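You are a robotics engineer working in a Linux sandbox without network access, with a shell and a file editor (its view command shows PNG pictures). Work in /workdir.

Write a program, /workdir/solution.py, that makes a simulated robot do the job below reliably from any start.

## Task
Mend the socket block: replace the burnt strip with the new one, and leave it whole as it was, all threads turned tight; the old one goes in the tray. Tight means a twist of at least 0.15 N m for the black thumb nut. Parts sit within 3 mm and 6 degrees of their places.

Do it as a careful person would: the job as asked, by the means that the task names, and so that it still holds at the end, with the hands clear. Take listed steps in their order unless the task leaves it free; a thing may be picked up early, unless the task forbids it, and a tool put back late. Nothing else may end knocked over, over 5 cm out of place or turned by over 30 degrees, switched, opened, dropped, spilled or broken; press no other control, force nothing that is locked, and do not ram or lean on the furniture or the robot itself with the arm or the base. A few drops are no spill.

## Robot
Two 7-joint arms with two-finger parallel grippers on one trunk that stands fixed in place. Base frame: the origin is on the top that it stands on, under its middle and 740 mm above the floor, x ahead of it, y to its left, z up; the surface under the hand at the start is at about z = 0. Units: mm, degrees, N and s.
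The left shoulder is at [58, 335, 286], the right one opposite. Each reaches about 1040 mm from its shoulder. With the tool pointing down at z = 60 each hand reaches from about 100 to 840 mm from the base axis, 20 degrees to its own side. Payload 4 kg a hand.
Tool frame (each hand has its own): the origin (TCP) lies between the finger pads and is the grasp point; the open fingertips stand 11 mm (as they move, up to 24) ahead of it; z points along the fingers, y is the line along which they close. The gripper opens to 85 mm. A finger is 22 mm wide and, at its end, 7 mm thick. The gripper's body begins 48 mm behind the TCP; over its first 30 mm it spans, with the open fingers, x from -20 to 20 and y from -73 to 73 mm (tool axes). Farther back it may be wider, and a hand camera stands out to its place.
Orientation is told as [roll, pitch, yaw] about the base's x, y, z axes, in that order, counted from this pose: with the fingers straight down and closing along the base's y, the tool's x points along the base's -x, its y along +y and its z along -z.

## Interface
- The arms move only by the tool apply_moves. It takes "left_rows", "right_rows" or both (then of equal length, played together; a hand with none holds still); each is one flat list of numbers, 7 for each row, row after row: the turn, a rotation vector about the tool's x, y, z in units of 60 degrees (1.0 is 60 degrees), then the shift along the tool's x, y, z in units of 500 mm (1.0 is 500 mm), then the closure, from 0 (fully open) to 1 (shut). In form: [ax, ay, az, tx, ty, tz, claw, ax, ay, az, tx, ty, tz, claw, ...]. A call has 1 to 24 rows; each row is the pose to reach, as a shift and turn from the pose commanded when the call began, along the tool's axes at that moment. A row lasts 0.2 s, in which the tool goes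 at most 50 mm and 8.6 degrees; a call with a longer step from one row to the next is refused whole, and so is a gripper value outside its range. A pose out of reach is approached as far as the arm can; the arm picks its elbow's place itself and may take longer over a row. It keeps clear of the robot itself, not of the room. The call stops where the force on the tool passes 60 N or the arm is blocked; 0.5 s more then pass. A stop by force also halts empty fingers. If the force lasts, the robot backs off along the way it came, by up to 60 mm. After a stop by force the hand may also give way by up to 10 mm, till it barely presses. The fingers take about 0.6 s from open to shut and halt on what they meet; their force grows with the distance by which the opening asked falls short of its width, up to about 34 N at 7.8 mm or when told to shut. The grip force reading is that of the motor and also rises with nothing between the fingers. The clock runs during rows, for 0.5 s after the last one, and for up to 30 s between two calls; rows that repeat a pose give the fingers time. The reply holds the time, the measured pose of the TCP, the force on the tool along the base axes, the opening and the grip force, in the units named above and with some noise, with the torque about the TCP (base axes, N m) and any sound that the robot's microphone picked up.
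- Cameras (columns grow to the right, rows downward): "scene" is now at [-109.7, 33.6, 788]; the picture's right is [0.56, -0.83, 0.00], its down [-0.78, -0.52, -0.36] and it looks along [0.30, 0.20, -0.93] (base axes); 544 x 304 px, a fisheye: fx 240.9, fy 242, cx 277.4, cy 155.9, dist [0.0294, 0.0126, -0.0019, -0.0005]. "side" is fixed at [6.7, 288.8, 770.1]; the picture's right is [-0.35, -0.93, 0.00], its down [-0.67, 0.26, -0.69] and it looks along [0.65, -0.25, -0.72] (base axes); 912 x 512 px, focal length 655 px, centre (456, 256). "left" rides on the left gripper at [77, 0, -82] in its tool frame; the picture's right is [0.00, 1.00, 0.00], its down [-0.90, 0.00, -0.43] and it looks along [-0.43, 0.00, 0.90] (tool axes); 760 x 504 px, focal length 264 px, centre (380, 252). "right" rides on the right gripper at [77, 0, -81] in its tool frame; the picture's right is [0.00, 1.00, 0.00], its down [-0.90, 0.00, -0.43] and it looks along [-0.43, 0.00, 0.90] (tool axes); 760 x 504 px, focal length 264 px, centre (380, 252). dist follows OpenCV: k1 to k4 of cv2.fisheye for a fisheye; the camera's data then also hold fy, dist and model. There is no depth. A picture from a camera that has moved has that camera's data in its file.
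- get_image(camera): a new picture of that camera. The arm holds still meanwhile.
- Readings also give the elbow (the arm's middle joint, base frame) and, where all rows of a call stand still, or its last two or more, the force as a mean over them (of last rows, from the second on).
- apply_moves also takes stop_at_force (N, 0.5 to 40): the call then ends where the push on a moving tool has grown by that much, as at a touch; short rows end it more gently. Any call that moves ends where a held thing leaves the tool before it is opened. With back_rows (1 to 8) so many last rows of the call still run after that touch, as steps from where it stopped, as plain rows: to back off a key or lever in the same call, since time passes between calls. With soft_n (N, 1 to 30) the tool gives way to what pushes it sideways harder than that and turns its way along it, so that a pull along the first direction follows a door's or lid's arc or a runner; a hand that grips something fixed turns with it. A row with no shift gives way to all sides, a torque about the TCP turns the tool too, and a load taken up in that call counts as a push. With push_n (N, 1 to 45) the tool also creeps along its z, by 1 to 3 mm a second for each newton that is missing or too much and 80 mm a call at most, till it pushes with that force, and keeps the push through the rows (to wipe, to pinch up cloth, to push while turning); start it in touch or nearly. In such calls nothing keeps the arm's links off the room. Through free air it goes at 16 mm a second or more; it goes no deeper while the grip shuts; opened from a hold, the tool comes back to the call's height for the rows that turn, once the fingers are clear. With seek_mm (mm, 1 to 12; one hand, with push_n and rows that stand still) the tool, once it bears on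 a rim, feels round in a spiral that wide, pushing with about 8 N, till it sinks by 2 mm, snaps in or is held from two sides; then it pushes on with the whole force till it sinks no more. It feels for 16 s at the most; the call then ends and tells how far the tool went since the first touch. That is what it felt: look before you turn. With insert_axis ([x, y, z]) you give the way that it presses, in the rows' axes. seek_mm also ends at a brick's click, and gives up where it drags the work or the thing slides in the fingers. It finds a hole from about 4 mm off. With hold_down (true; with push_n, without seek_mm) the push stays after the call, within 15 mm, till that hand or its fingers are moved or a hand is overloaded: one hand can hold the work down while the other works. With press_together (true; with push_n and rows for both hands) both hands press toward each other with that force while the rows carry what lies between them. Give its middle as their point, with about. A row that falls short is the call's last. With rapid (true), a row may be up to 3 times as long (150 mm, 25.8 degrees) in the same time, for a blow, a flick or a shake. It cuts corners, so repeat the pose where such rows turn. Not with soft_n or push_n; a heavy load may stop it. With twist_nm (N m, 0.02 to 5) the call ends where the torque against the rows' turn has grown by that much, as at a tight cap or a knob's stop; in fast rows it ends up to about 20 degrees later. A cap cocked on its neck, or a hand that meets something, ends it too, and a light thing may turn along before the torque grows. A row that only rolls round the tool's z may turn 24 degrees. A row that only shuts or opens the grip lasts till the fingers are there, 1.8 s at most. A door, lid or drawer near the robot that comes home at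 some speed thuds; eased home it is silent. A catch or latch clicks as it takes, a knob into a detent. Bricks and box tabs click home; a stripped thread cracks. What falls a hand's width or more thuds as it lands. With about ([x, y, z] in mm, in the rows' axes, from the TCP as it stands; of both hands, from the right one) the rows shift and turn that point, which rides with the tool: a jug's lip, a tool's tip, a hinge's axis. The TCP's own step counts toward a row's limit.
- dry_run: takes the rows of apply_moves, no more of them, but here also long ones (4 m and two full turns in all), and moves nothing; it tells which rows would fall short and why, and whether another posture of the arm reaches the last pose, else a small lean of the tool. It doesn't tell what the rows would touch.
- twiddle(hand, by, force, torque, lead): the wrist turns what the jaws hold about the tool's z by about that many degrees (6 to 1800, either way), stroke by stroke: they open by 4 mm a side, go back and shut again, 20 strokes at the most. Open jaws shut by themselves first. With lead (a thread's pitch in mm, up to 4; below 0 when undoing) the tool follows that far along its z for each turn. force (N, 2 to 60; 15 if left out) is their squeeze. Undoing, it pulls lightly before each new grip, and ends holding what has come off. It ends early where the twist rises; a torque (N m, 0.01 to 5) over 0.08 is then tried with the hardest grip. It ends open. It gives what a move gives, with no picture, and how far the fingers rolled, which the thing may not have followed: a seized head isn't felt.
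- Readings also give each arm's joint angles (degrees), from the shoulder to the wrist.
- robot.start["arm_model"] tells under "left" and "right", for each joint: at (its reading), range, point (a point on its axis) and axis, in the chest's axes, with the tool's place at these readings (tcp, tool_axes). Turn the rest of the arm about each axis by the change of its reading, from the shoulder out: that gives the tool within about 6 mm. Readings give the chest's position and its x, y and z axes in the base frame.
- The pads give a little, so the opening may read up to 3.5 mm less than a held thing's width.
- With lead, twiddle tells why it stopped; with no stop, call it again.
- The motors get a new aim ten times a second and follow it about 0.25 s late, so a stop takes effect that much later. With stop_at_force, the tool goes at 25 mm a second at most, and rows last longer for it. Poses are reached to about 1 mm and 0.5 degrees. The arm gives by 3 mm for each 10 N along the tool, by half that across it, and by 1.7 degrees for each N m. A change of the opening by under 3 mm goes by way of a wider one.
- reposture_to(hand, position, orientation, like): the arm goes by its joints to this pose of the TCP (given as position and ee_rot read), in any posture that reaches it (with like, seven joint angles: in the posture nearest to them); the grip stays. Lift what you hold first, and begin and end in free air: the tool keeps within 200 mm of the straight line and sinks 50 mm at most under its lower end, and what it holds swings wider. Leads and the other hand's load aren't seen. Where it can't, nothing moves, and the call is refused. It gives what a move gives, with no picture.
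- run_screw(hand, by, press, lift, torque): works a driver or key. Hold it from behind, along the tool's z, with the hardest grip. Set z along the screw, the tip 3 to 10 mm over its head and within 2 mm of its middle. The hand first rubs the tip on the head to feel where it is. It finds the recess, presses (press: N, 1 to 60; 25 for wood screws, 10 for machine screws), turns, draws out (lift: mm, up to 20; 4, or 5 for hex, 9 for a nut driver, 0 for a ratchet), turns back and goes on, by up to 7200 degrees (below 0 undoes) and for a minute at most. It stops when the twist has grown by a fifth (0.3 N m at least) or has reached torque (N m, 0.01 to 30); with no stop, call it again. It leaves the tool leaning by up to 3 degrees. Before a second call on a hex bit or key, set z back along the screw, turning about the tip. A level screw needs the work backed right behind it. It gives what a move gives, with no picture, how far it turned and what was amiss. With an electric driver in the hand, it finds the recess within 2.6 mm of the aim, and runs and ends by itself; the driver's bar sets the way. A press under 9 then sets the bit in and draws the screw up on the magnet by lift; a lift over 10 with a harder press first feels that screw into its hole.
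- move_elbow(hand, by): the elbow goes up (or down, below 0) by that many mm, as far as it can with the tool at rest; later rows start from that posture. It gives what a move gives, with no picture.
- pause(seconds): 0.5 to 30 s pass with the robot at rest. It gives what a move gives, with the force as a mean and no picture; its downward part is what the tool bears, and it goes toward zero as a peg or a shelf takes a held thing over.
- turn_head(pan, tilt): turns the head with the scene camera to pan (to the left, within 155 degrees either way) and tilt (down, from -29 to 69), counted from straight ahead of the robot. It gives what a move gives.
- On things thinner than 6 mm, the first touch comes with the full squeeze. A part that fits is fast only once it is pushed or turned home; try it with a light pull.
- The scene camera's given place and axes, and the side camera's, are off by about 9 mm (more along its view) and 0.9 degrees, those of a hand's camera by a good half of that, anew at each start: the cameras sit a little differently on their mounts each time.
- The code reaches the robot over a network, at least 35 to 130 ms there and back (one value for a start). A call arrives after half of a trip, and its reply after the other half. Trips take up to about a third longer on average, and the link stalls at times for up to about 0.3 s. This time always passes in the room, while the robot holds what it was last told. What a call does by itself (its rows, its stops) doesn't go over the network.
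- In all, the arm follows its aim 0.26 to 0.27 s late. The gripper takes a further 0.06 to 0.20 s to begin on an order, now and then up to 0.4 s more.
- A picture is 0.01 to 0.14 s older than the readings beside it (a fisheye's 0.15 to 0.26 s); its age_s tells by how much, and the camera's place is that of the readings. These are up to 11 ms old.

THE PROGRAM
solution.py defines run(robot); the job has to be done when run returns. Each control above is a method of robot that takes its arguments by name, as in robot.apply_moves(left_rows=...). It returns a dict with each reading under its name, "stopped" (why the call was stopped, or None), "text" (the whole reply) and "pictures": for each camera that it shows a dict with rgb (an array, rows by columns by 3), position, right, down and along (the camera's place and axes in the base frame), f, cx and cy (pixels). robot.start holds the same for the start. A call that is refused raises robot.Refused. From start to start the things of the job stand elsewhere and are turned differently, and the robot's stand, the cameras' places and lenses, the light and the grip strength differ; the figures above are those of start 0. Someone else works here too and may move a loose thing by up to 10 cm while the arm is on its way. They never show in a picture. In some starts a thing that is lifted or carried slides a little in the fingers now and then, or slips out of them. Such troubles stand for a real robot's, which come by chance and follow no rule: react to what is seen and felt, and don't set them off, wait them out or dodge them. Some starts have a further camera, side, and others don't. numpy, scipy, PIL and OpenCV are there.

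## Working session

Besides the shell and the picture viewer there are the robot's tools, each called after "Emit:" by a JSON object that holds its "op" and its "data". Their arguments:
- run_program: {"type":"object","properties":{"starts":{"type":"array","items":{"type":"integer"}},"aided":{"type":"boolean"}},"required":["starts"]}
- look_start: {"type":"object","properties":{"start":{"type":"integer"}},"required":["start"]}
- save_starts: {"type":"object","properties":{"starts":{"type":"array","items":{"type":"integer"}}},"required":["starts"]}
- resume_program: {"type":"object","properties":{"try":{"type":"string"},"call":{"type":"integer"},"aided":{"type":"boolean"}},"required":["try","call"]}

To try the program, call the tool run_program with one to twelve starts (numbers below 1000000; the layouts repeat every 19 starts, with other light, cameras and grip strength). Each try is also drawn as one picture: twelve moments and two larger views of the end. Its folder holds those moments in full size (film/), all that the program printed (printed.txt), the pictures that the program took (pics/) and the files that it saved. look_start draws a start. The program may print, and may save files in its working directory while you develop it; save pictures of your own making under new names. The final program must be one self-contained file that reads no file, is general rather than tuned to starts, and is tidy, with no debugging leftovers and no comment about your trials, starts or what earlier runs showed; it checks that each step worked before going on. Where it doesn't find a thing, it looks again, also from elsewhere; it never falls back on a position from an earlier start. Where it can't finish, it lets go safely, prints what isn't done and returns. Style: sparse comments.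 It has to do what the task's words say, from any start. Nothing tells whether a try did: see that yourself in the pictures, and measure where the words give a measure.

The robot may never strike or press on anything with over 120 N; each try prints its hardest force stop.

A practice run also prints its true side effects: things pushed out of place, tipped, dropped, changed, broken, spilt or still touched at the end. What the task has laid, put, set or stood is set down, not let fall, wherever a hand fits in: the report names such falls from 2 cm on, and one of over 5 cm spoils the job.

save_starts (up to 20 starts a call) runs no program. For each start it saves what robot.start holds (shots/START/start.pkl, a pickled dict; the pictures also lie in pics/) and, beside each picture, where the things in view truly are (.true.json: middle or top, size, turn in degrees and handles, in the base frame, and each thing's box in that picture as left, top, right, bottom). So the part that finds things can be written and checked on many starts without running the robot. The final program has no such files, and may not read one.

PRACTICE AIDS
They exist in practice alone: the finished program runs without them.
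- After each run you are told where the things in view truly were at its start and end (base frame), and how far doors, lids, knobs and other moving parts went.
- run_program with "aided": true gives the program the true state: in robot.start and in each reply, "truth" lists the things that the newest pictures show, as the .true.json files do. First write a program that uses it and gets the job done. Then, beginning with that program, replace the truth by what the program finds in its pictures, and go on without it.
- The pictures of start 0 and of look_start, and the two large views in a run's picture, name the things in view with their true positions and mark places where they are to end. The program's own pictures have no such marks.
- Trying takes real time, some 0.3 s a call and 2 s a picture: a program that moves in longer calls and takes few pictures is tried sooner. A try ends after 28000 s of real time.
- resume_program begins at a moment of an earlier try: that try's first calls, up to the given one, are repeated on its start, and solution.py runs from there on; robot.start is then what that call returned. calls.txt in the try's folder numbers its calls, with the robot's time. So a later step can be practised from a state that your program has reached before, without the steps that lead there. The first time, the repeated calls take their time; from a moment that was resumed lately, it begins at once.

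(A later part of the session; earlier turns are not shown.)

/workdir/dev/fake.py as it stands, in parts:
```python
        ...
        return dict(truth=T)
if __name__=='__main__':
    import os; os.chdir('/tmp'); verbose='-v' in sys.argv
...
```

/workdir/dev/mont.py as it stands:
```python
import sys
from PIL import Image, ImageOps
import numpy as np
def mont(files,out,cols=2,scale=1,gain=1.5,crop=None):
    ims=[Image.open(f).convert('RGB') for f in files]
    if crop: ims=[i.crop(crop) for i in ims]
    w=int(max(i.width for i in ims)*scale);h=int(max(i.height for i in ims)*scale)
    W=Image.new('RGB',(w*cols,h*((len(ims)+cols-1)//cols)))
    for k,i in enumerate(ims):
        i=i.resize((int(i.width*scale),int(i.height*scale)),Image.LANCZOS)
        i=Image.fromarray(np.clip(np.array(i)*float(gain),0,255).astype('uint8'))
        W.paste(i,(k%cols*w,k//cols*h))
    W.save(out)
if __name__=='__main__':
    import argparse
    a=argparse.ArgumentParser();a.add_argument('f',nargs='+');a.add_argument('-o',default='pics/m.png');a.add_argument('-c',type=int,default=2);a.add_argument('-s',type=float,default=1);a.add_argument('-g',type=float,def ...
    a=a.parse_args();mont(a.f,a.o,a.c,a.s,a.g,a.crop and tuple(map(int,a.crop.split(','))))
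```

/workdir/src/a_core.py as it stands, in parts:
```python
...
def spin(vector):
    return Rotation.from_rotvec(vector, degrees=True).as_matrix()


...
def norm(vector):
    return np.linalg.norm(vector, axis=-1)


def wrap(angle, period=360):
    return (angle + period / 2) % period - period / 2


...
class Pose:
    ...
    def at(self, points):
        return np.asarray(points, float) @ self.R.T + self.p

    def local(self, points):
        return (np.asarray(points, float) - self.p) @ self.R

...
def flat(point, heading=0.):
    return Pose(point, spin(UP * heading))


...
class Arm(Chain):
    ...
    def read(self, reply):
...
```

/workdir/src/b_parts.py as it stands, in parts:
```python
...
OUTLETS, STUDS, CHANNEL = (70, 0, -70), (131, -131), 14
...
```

View /workdir/pics/m.png

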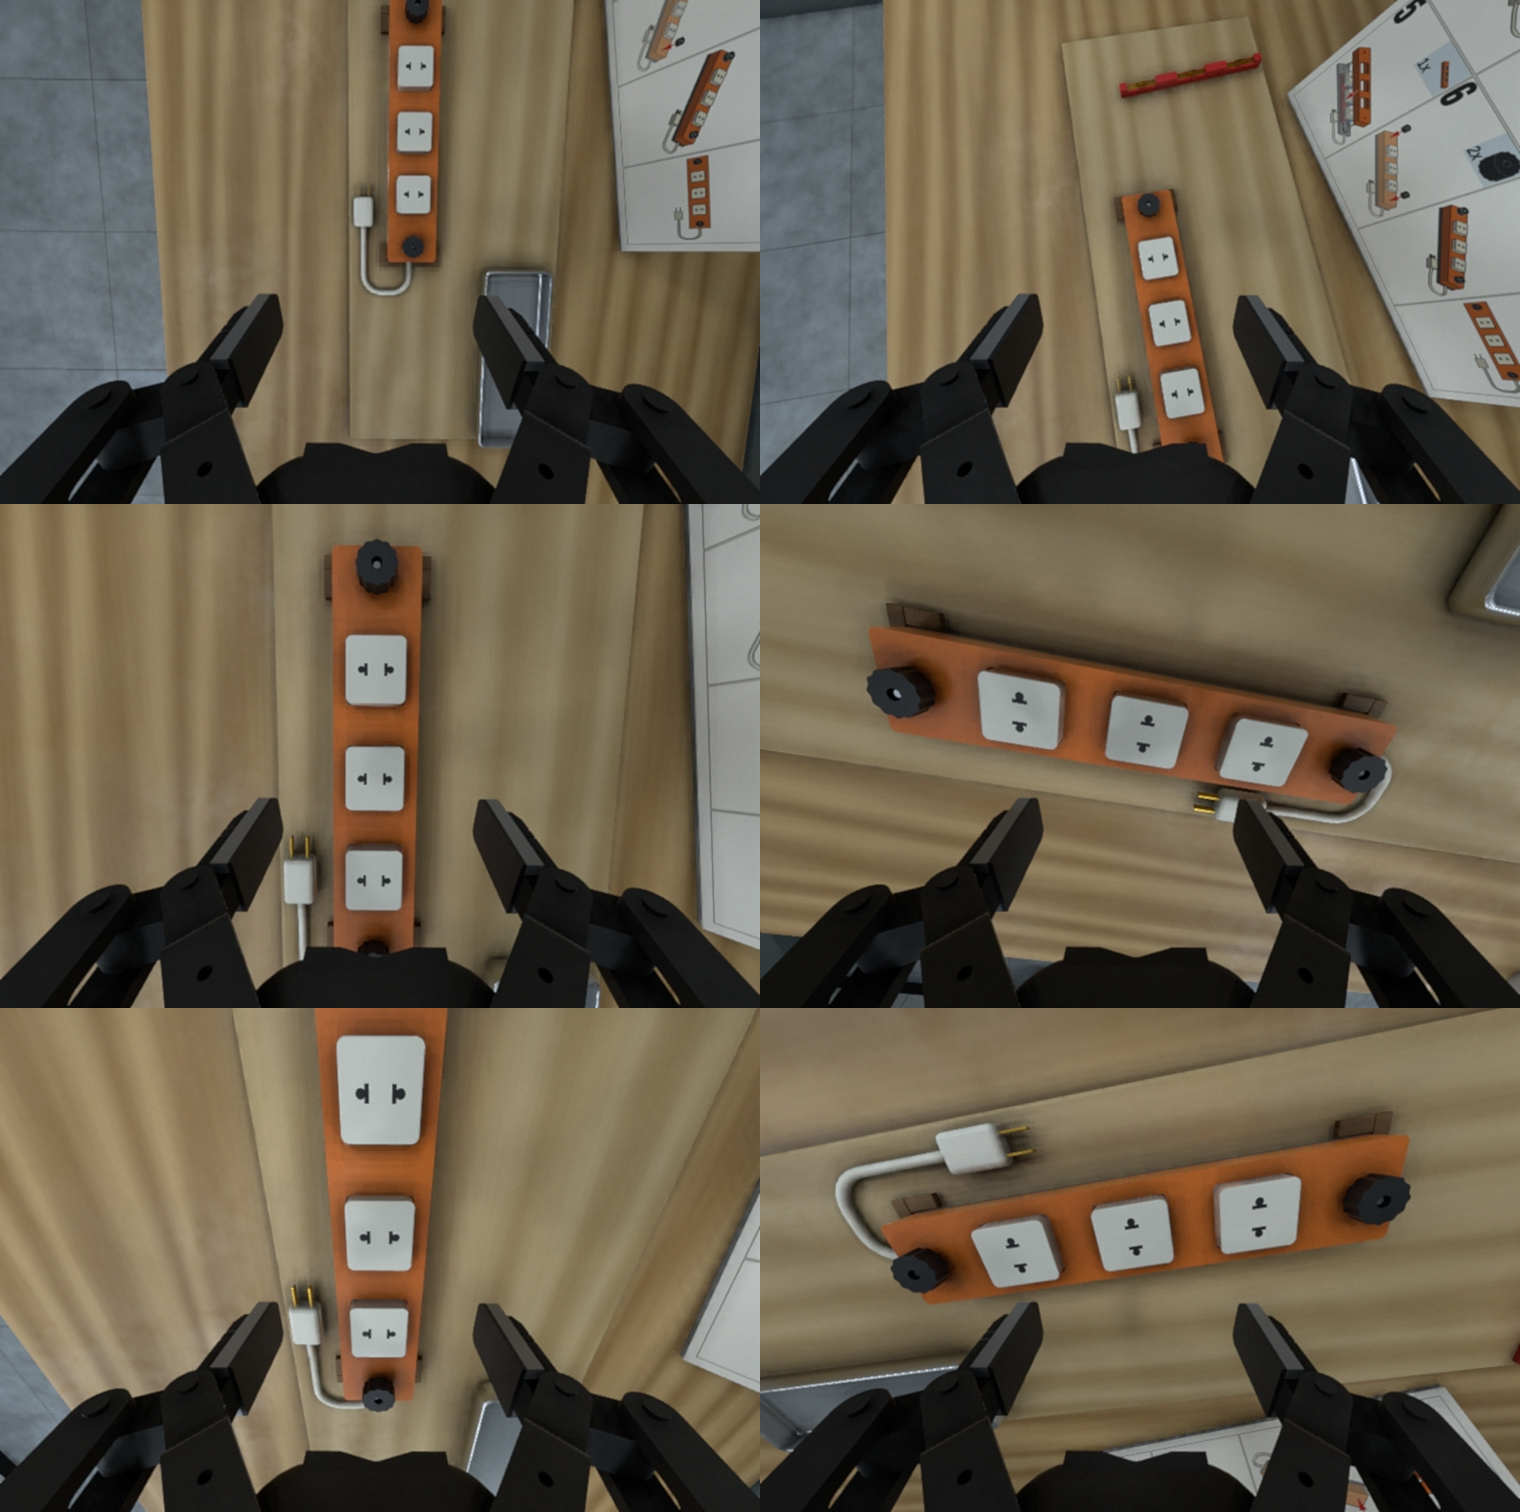

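```bash
cd /workdir && python3 - <<'E'
import glob,pickle
for s in (19,30):
    fs=sorted(f for f in glob.glob(f'runs/013_start{s}/pics/*.png') if not f.split('/')[-1].startswith('000'))
    L=pickle.load(open(f'runs/013_start{s}/log.pkl','rb'))
    print(len(fs),len(L))
    print(' | '.join(f"{i}:{f.split('/')[-1][:3]} {l['tag']}" for i,(f,l) in enumerate(zip(fs,L))))
E
python3 dev/mont.py runs/013_start19/pics/{019,237,322,324,345,347}_left.png -c 2 -s 1 -g 1.5 -o pics/m.png
```

```text
70 70
0:005 survey | 1:007 survey | 2:009 survey | 3:012 survey | 4:014 survey | 5:017 survey | 6:019 locate new strip | 7:030 lifted new strip | 8:034 before setting new strip | 9:045 locate new strip | 10:047 locate thumb nut | 11:146 lifted thumb nut | 12:150 before setting thumb nut | 13:156 locate thumb nut | 14:206 lifted thumb nut | 15:209 before setting thumb nut | 16:217 locate cover | 17:226 lifted cover | 18:229 before setting cover | 19:235 base | 20:237 locate outlet | 21:240 locate outlet | 22:242 locate outlet | 23:261 helper | 24:263 lifted outlet | 25:266 before setting outlet | 26:277 helper | 27:279 lifted outlet | 28:283 before setting outlet | 29:308 helper | 30:310 lifted outlet | 31:313 before setting outlet | 32:322 tray | 33:324 base | 34:326 locate burnt strip | 35:335 lifted burnt strip | 36:339 before setting burnt strip | 37:345 base | 38:347 locate new strip | 39:359 lifted new strip | 40:366 before seating new strip | 41:378 locate new strip | 42:380 locate outlet | 43:392 lifted outlet | 44:395 before seating outlet | 45:405 locate outlet | 46:407 locate outlet | 47:415 lifted outlet | 48:419 before seating outlet | 49:425 locate outlet | 50:427 locate outlet | 51:435 lifted outlet | 52:442 before seating outlet | 53:469 recover | 54:475 locate outlet |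 55:484 lifted outlet | 56:492 before seating outlet | 57:504 locate outlet | 58:506 base | 59:508 locate cover | 60:518 lifted cover | 61:526 before seating cover | 62:532 locate cover | 63:534 locate thumb nut | 64:541 lifted thumb nut | 65:544 before seating thumb nut | 66:604 locate thumb nut | 67:612 lifted thumb nut | 68:617 before seating thumb nut | 69:708 base
67 67
0:005 survey | 1:007 survey | 2:009 survey | 3:013 survey | 4:015 survey | 5:021 survey | 6:023 locate new strip | 7:026 locate thumb nut | 8:086 lifted thumb nut | 9:089 before setting thumb nut | 10:096 locate thumb nut | 11:151 lifted thumb nut | 12:154 before setting thumb nut | 13:161 locate cover | 14:168 lifted cover | 15:171 before setting cover | 16:178 base | 17:180 locate outlet | 18:182 locate outlet | 19:184 locate outlet | 20:199 helper | 21:201 lifted outlet | 22:205 before setting outlet | 23:216 helper | 24:219 lifted outlet | 25:222 before setting outlet | 26:246 helper | 27:248 lifted outlet | 28:251 before setting outlet | 29:262 tray | 30:265 base | 31:267 locate burnt strip | 32:274 lifted burnt strip | 33:278 before setting burnt strip | 34:285 base | 35:287 locate new strip | 36:294 lifted new strip | 37:301 before seating new strip | 38:308 locate new strip | 39:310 locate outlet | 40:316 lifted outlet | 41:323 before seating outlet | 42:330 locate outlet | 43:332 locate outlet | 44:341 lifted outlet | 45:348 before seating outlet | 46:355 locate outlet | 47:357 locate outlet | 48:364 lifted outlet | 49:371 before seating outlet | 50:377 locate outlet | 51:380 base | 52:382 locate cover | 53:391 lifted cover | 54:395 before seating cover | 55:402 locate cover | 56:404 locate thumb nut | 57:410 lifted thumb nut | 58:414 before seating thumb nut | 59:435 recover | 60:441 locate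 thumb nut | 61:447 lifted thumb nut | 62:454 before seating thumb nut | 63:511 locate thumb nut | 64:518 lifted thumb nut | 65:525 before seating thumb nut | 66:587 base
```

View /workdir/pics/m.png

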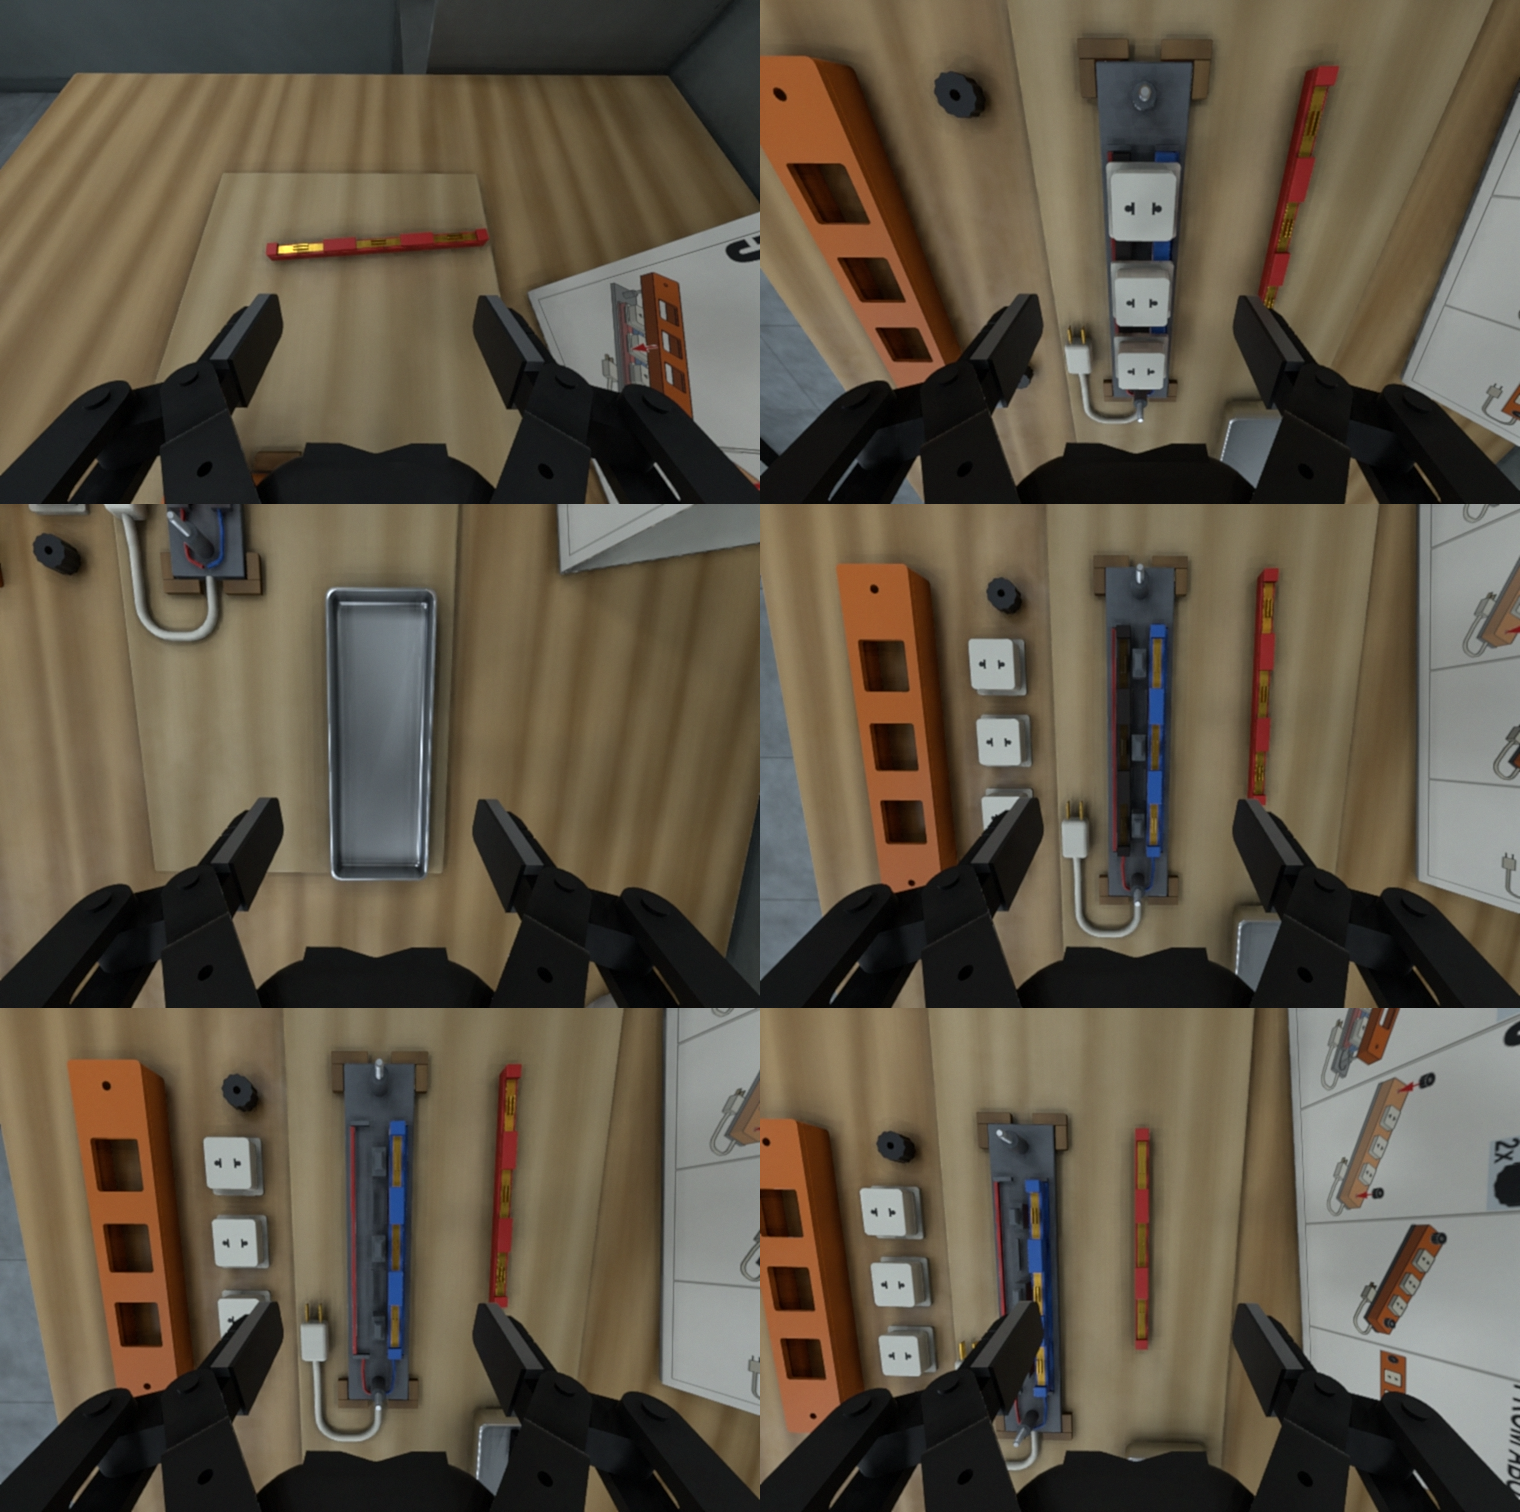

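```bash
cd /workdir && python3 dev/mont.py runs/013_start19/pics/{030,146,226,263,335,359,366,395,442,469,526,544}_left.png -c 3 -s 0.85 -g 1.6 -o pics/m.png
```

```text
(no output)
```

View /workdir/pics/m.png

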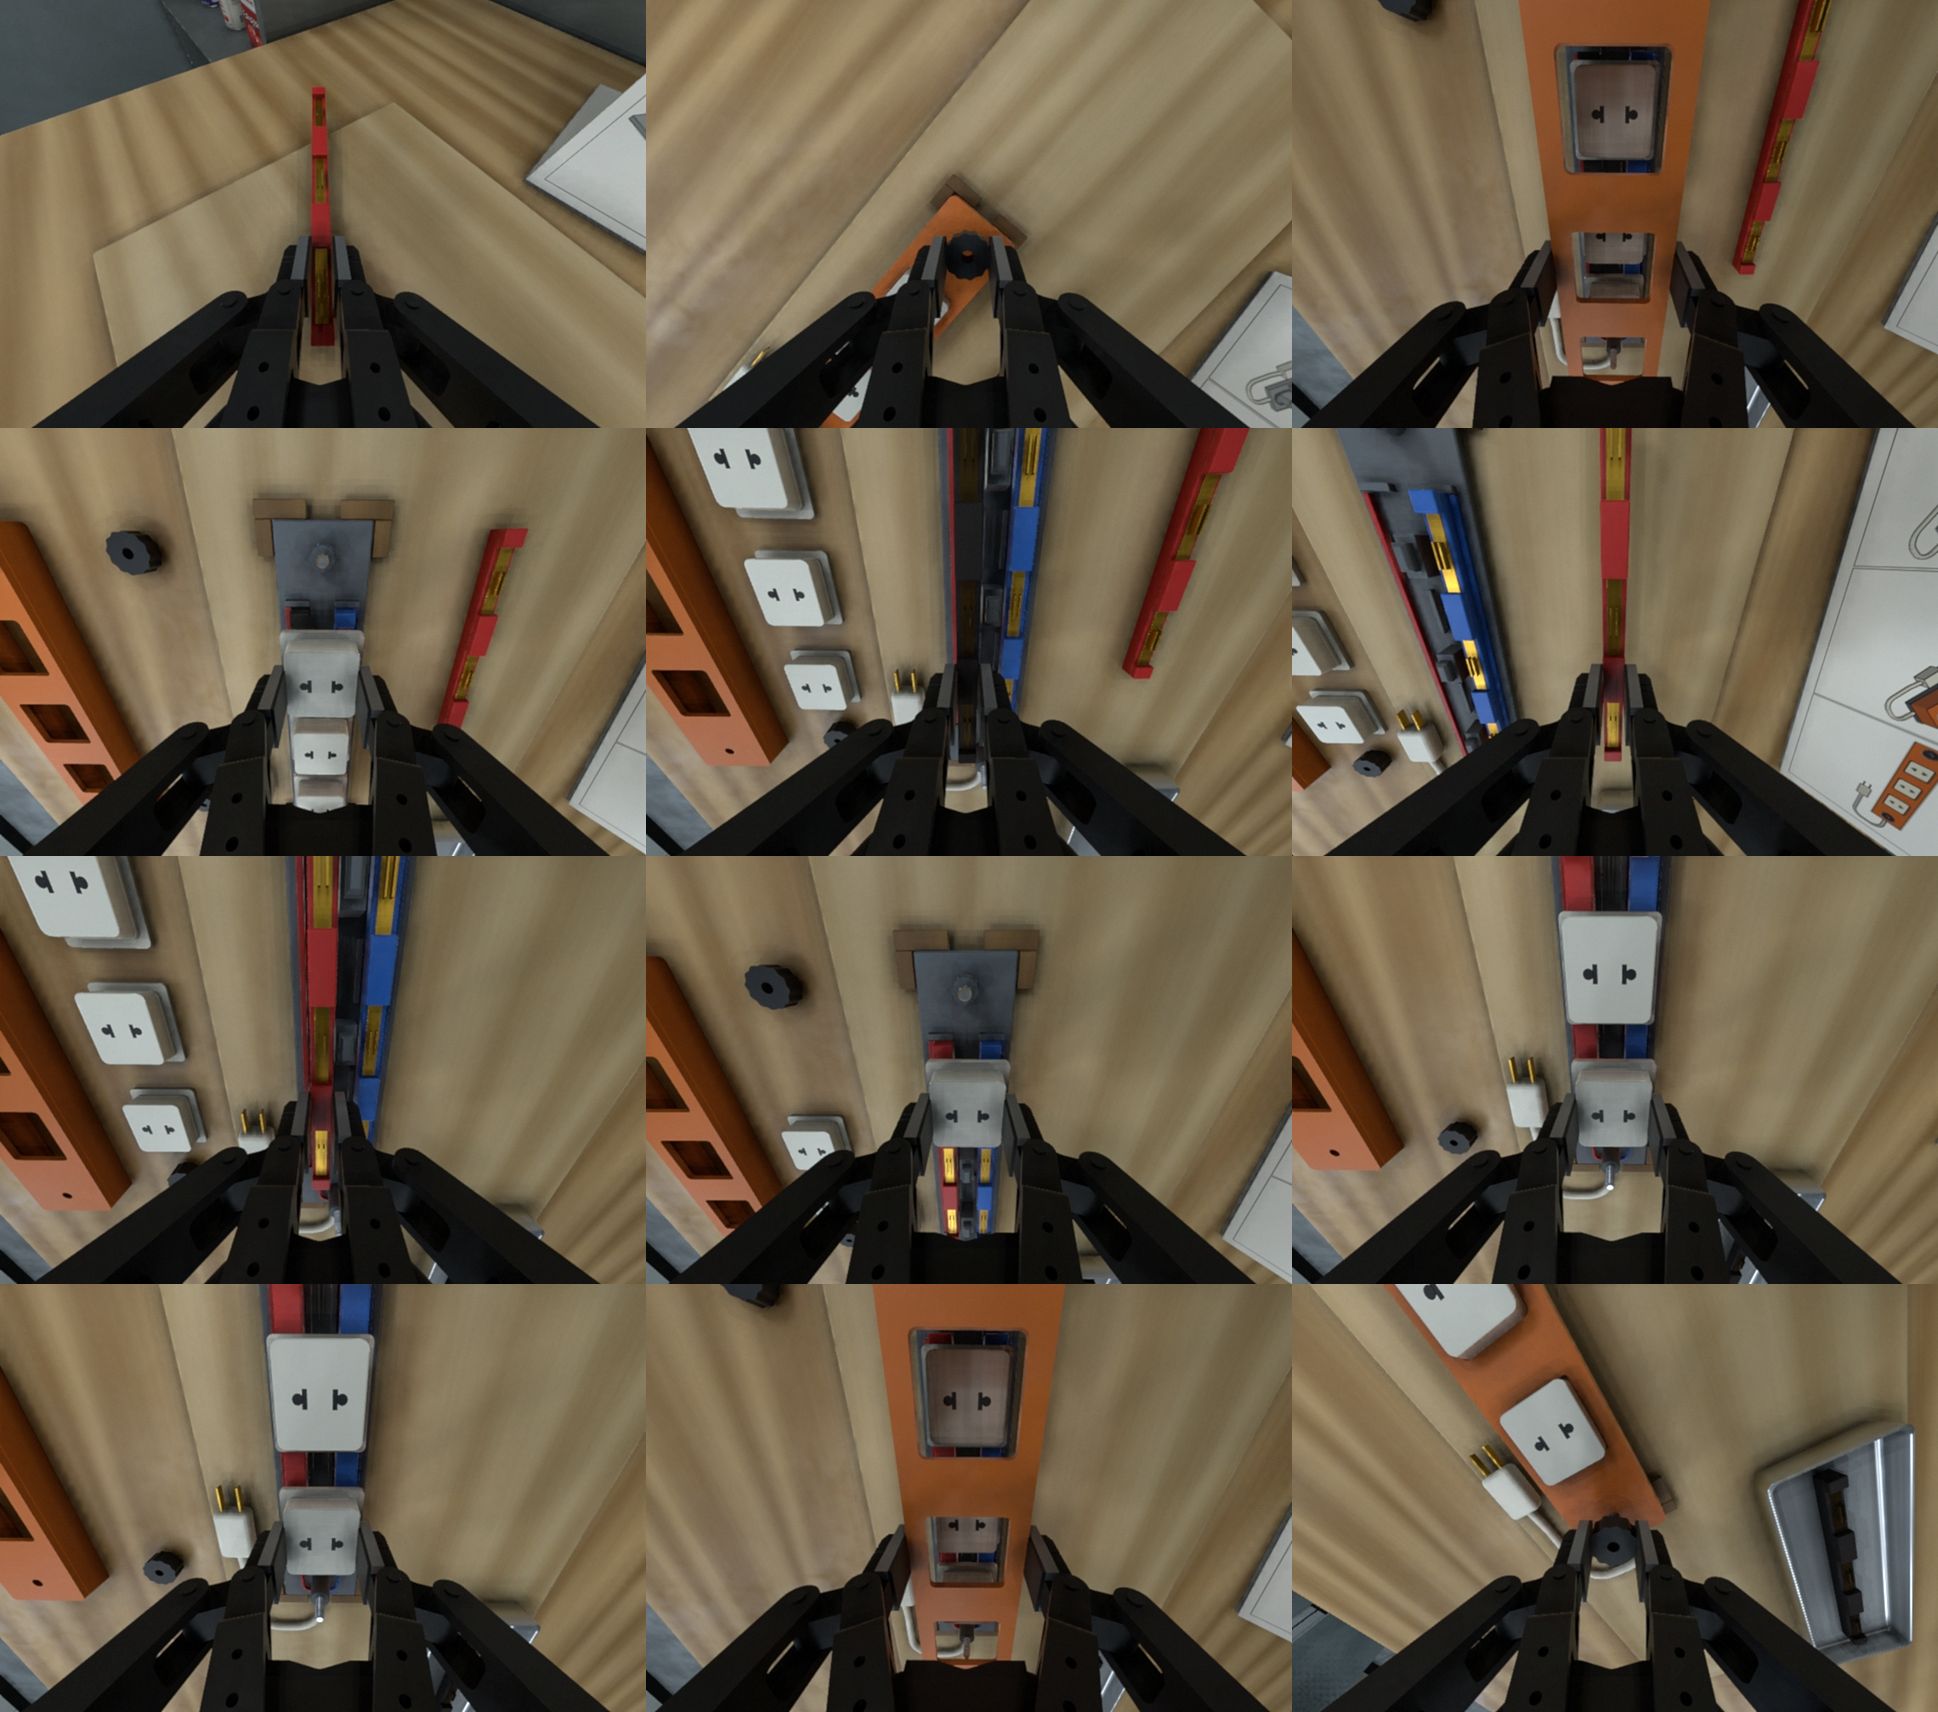

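```bash
cd /workdir && python3 - <<'E'
from PIL import Image
import numpy as np
def crop(f,box,s,g=1.7):
    i=Image.open(f'runs/013_start{f}_left.png').convert('RGB').crop(box); i=i.resize((i.width*s,i.height*s),Image.BICUBIC)
    return Image.fromarray(np.clip(np.array(i)*g,0,255).astype('uint8'))
W=Image.new('RGB',(1800,1200))
W.paste(crop('19/pics/442',(300,50,450,350),4),(0,0))
W.paste(crop('19/pics/345',(310,30,450,430),3),(600,0))
W.paste(crop('19/pics/345',(470,30,550,330),4),(1030,0))
W.paste(crop('19/pics/544',(330,260,430,360),4,3),(1380,0))
W.paste(crop('19/pics/534',(330,130,430,230),4,3),(1380,400))
W.paste(crop('19/pics/380',(330,130,430,230),4),(1380,800))
W.save('pics/m.png')
E
```

```text
(no output)
```

View /workdir/pics/m.png

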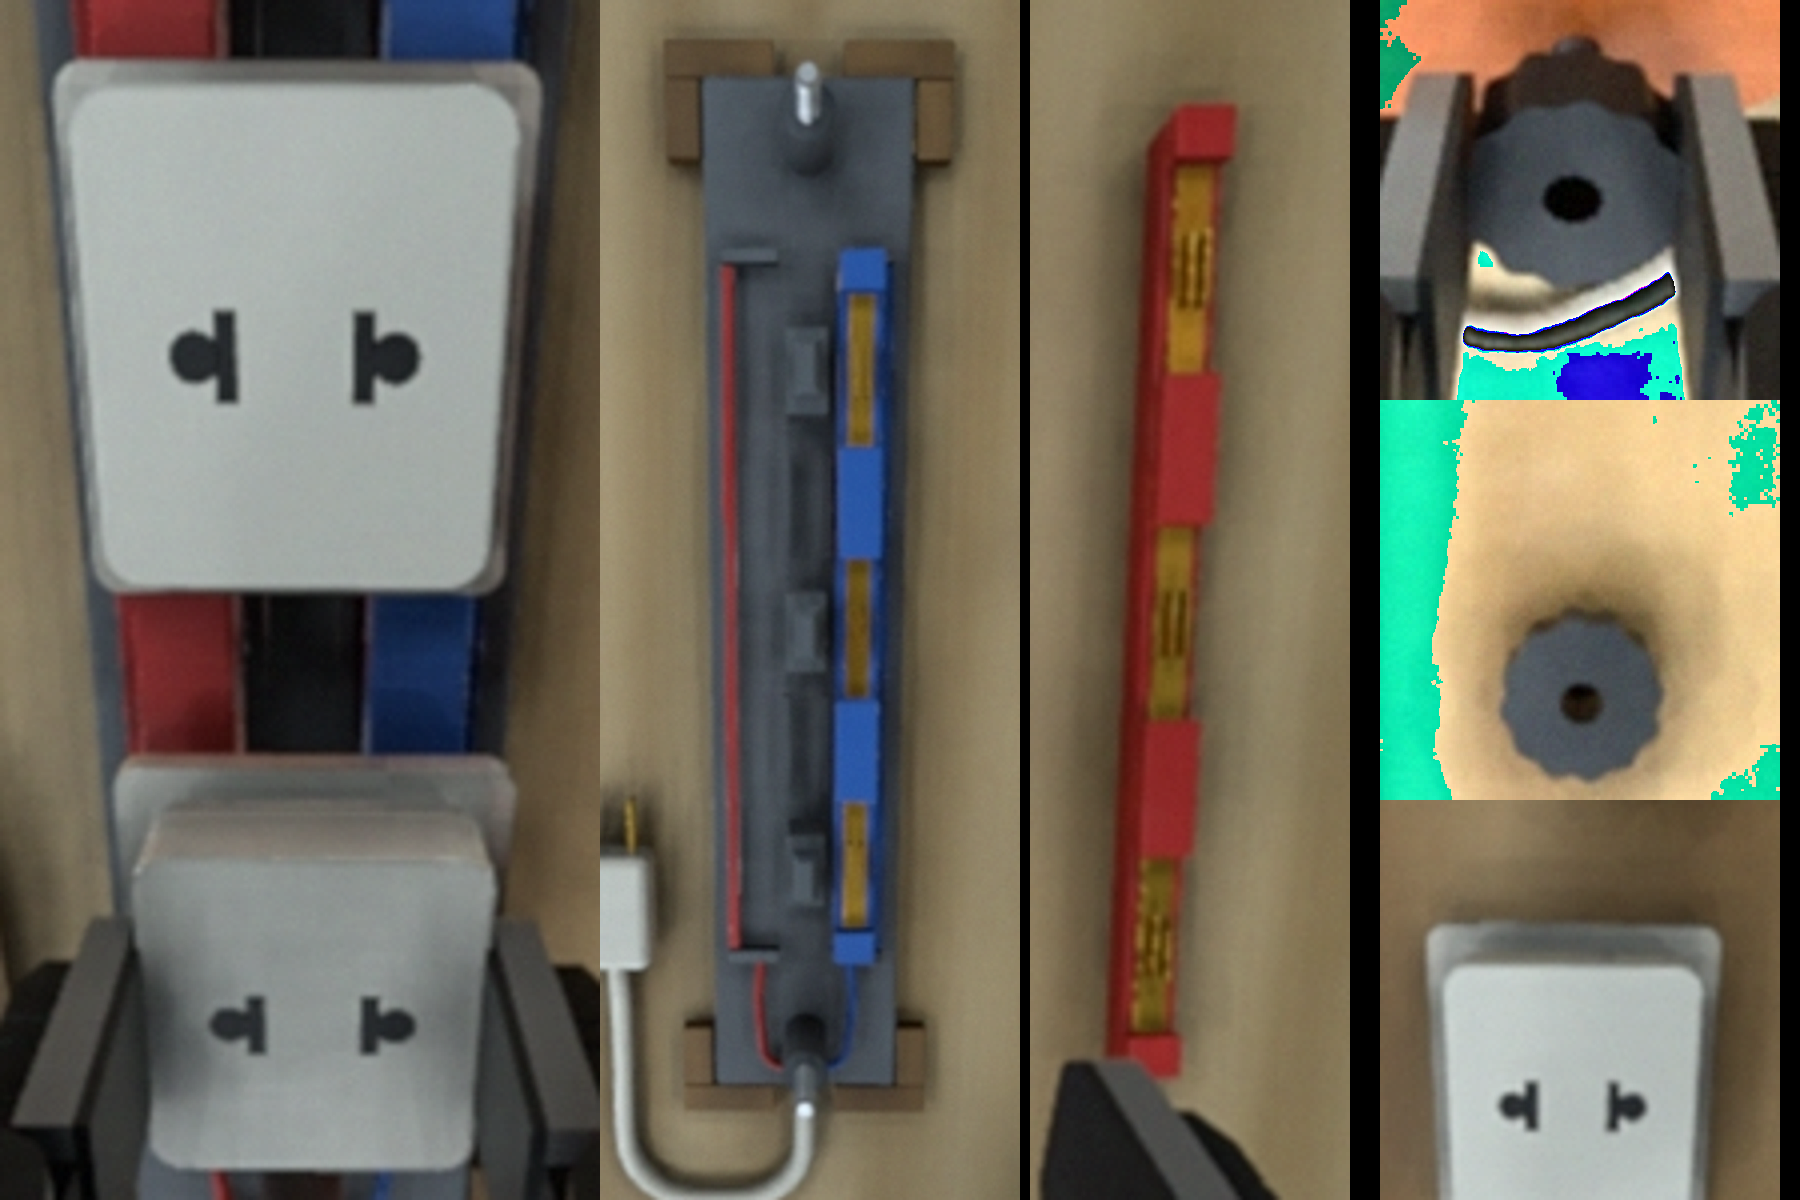

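```bash
cd /workdir && cat > dev/data.py <<'E'
import glob,pickle,json,sys,os
import numpy as np, cv2
from PIL import Image
np.set_printoptions(precision=2,suppress=True,linewidth=200)
def load(*names):
    G={}
    for f in names: exec(compile(open(f'/workdir/src/{f}.py').read(),f,'exec'),G)
    return {k:v for k,v in G.items() if not k.startswith('__')}
def picture(f):
    d=json.load(open(f[:-4]+'.json')); d['rgb']=np.array(Image.open(f).convert('RGB')); return d
def run(folder):
    fs=sorted(f for f in glob.glob(f'/workdir/runs/{folder}/pics/*.png') if not os.path.basename(f).startswith('000'))
    fs.sort(key=lambda f:int(os.path.basename(f).split('_')[0]))
    L=pickle.load(open(f'/workdir/runs/{folder}/log.pkl','rb'))
    for f,l in zip(fs,L): l['file']=f
    return L
def things(l,name): return [t for t in l['truth'] if name in t['name']]
E
cat > dev/cal0.py <<'E'
from data import *
globals().update(load('a_core','b_parts'))
from scipy.optimize import least_squares
def cam(p): return Pose(p['position'],np.array([p['right'],p['down'],p['along']]).T)
def proj(C,f,c,P,k1=0):
    l=C.local(P); x=l[...,:2]/l[...,2:]; r2=(x**2).sum(-1,keepdims=True); return x*(1+k1*r2)*f+c
def pins(rgb):
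    g=rgb.astype(np.float32); 
    white=((g[...,2]>0.85*g[...,0])&(g[...,2]>70)).astype(np.uint8)
    out=[]
    cs,h=cv2.findContours(white,cv2.RETR_CCOMP,cv2.CHAIN_APPROX_NONE)
    grey=g.mean(2)
    for c,hh in zip(cs,h[0]):
        if hh[3]>=0 and 8<cv2.contourArea(c)<600:
            m=np.zeros(white.shape,np.uint8); cv2.drawContours(m,[c],-1,1,-1); m2=cv2.dilate(m,np.ones((3,3)),iterations=1); ring=cv2.dilate(m2,np.ones((3,3)))-m2
            w=np.clip(1-grey/np.median(grey[ring>0]),0,1)*m2
            ys,xs=np.nonzero(m2); ww=w[ys,xs]
            out.append((xs@ww/ww.sum(),ys@ww/ww.sum()))
    return np.array(out)
for s in ('013_start19','013_start30'):
    L=run(s); obs=[]
    t=things(L[0],'block cover')[0]; B=flat([*t['centre'][:2],0],wrap(t['yaw'],180))
    M=np.array([(u,v,52) for u in OUTLETS for v in (-9,9)],float)
    for l in L[:6]:
        p=picture(l['file']); C=cam(p); px=proj(C,p['f'],(p['cx'],p['cy']),B.at(M)); d=pins(p['rgb'])
        off=np.median([d[np.argmin(norm(d-x))]-x for x in px],0)
        for m,x in zip(M,px):
            k=np.argmin(norm(d-x-off))
            if norm(d[k]-x-off)<7: obs.append((C,p['f'],m,d[k]))
        T=Pose(*l['arms'][l['cam']][:2]); print(len(obs),off,'cam in tool',T.local(C.p))
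    for mode in ('plain','z','z+f','z+f+k','z+f+k+c'):
        def res(x):
            mount=Pose(x[:3],spin(x[3:6])); b=flat(B.p+(x[6],x[7],x[9]*('z' in mode)),B.heading+x[8])
            r=[proj(C@mount,f*(1+x[10]/100*('f' in mode)),(379.5+x[13]*('c' in mode),251.5+x[14]*('c' in mode)),b.at(m*(1,x[12]/9,1)),x[11]/100*('k' in mode))-d for C,f,m,d in obs]
            return np.r_[np.ravel(r),1e-3*x]
        x0=np.zeros(15); x0[12]=9
        o=least_squares(res,x0); print(s,mode,'rms %.3f'%np.sqrt((o.fun[:-15]**2).mean()),o.x)
        cov=np.linalg.inv(o.jac.T@o.jac)*(o.fun[:-15]**2).mean(); print('      sd',np.sqrt(np.diag(cov)).clip(0,9))
E
cd dev && python3 cal0.py
```

```text
6 [-0.3  -1.78] cam in tool [ 76.6   -0.16 -82.21]
12 [-1.02 -1.94] cam in tool [ 76.1    0.11 -82.84]
18 [-1.76 -3.89] cam in tool [ 76.13  -0.43 -82.38]
24 [ 0.59 -6.18] cam in tool [ 76.89   0.74 -82.  ]
30 [-1.59 -4.67] cam in tool [ 75.7    0.16 -82.2 ]
36 [-3.26 -6.62] cam in tool [ 77.03  -0.65 -81.8 ]
013_start19 plain rms 0.131 [ 0.53  4.1   0.57  0.22  0.   -0.31 -1.22  0.02 -0.09  0.    0.    0.    7.79  0.    0.  ]
      sd [0.06 0.05 0.04 0.01 0.02 0.02 0.02 0.02 0.03 9.   9.   9.   0.01 9.   9.  ]
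013_start19 z rms 0.125 [ 0.53  4.33  0.3   0.26  0.   -0.32 -1.22  0.02 -0.09  0.33  0.    0.    7.79  0.    0.  ]
      sd [0.06 0.1  0.1  0.02 0.02 0.02 0.02 0.02 0.03 0.12 9.   9.   0.01 9.   9.  ]
013_start19 z+f rms 0.125 [ 0.53  4.33  0.3   0.26  0.   -0.32 -1.22  0.02 -0.09  0.33 -0.    0.    7.79  0.    0.  ]
      sd [0.06 0.1  0.18 0.02 0.02 0.02 0.02 0.02 0.03 0.12 0.08 9.   0.01 9.   9.  ]
013_start19 z+f+k rms 0.124 [ 0.53  4.32  0.31  0.25  0.   -0.32 -1.22  0.02 -0.09  0.31  0.02 -0.07  7.79  0.    0.  ]
      sd [0.06 0.11 0.18 0.02 0.02 0.02 0.02 0.02 0.03 0.13 0.09 0.17 0.01 9.   9.  ]
013_start19 z+f+k+c rms 0.120 [ 0.53  4.16  0.48  0.33  0.07 -0.33 -1.22  0.03 -0.07  0.24 -0.08  0.16  7.79  0.32 -0.57]
      sd [0.06 0.13 0.21 0.04 0.06 0.02 0.02 0.02 0.03 0.13 0.11 0.2  0.01 0.27 0.28]
6 [ 0.7  -7.42] cam in tool [ 76.45  -0.09 -82.26]
12 [-0.4 -2.5] cam in tool [ 76.76   0.14 -82.07]
18 [-1.18 -4.45] cam in tool [ 76.62   0.2  -82.02]
22 [ 0.23 -8.24] cam in tool [ 76.77   0.63 -82.13]
26 [-1.45 -7.18] cam in tool [ 76.23   0.16 -81.73]
30 [-2.83 -8.12] cam in tool [ 76.83  -0.56 -81.73]
013_start30 plain rms 0.108 [ 0.43  2.78  7.46 -0.42  0.02 -0.29 -0.49 -0.56  0.02  0.    0.    0.    7.76  0.    0.  ]
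      sd [0.05 0.04 0.04 0.01 0.02 0.02 0.02 0.02 0.02 9.   9.   9.   0.01 9.   9.  ]
013_start30 z rms 0.108 [ 0.43  2.79  7.45 -0.42  0.02 -0.29 -0.49 -0.56  0.02  0.02  0.    0.    7.76  0.    0.  ]
      sd [0.05 0.08 0.1  0.02 0.02 0.02 0.02 0.02 0.02 0.1  9.   9.   0.01 9.   9.  ]
013_start30 z+f rms 0.093 [ 0.51  2.55  8.41 -0.46 -0.01 -0.28 -0.47 -0.52  0.01 -0.24 -0.38  0.    7.75  0.    0.  ]
      sd [0.05 0.09 0.23 0.02 0.02 0.01 0.02 0.02 0.02 0.11 0.08 9.   0.01 9.   9.  ]
013_start30 z+f+k rms 0.092 [ 0.51  2.58  8.46 -0.45 -0.01 -0.28 -0.47 -0.52  0.01 -0.22 -0.45  0.15  7.75  0.    0.  ]
      sd [0.05 0.09 0.23 0.02 0.02 0.01 0.02 0.02 0.02 0.11 0.1  0.13 0.01 9.   9.  ]
013_start30 z+f+k+c rms 0.072 [ 0.54  2.45  8.64 -0.37 -0.2  -0.29 -0.45 -0.54 -0.   -0.26 -0.57  0.25  7.76 -0.87 -0.59]
      sd [0.04 0.08 0.18 0.03 0.04 0.01 0.02 0.02 0.02 0.08 0.08 0.11 0.01 0.17 0.17]
```

```bash
cd /workdir && cat > dev/ortho.py <<'E'
from data import *
globals().update(load('a_core','b_parts'))
MOUNT={'013_start19':Pose([0.53,4.1,.57],spin([.22,0,-.31])),'013_start30':Pose([.43,2.78,7.46],spin([-.42,.02,-.29]))}
def cam(p,s): return Pose(p['position'],np.array([p['right'],p['down'],p['along']]).T)@MOUNT[s]
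def ortho(s,i,frame,z,ur,vr,scale=6,gain=1.7):
    p=picture(run(s)[i]['file']); C=cam(p,s)
    u,v=np.meshgrid(np.arange(ur[0],ur[1],1/scale),np.arange(vr[1],vr[0],-1/scale))
    l=C.local(frame.at(np.dstack([u,v,u*0+z]))); px=(l[...,:2]/l[...,2:]*p['f']+(379.5,251.5)).astype(np.float32)
    im=np.clip(cv2.remap(p['rgb'],px[...,0],px[...,1],cv2.INTER_CUBIC)*float(gain),0,255).astype('uint8')
    for x in range(int(np.ceil(ur[0]/10))*10,ur[1],10):
        X=int((x-ur[0])*scale); cv2.line(im,(X,0),(X,10),(255,255,0)); 
        if x%20==0: cv2.putText(im,str(x),(X-10,22),0,.4,(255,255,0))
    for y in range(int(np.ceil(vr[0]/10))*10,vr[1],10):
        Y=int((vr[1]-y)*scale); cv2.line(im,(0,Y),(10,Y),(255,255,0)); cv2.putText(im,str(y),(12,Y+4),0,.4,(255,255,0))
    print(i,'cam in frame',frame.local(C.p))
    return im
def stack(ims,out='/workdir/pics/m.png'):
    w=max(i.shape[1] for i in ims); Image.fromarray(np.vstack([np.pad(i,((0,3),(0,w-i.shape[1]),(0,0))) for i in ims])).save(out)
if __name__=='__main__':
    s='013_start19'; L=run(s)
    B=flat([656.3,69.8,0]); 
    t=things(L[38],'new strip')[0]; S=flat([*t['centre'][:2],0],wrap(t['yaw'],180))
    t=things(L[59],'block cover')[0]; Cv=flat([*t['centre'][:2],0],wrap(t['yaw'],180))
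    stack([ortho(s,37,B,18,(-165,165),(-42,42),5.5),ortho(s,41,B,33,(-165,165),(-32,32),5.5),ortho(s,38,S,25,(-110,110),(-16,16),8),ortho(s,37,S,25,(-110,110),(-16,22),8),ortho(s,59,Cv,24,(-165,165),(-36,36),5.5)])
E
cd dev && python3 ortho.py
```

```text
37 cam in frame [ 22.06  -0.73 253.96]
41 cam in frame [ 23.96  12.26 271.73]
38 cam in frame [ 20.37  -0.15 262.83]
37 cam in frame [-21.77 107.47 253.96]
59 cam in frame [ 24.36  -1.75 260.96]
```

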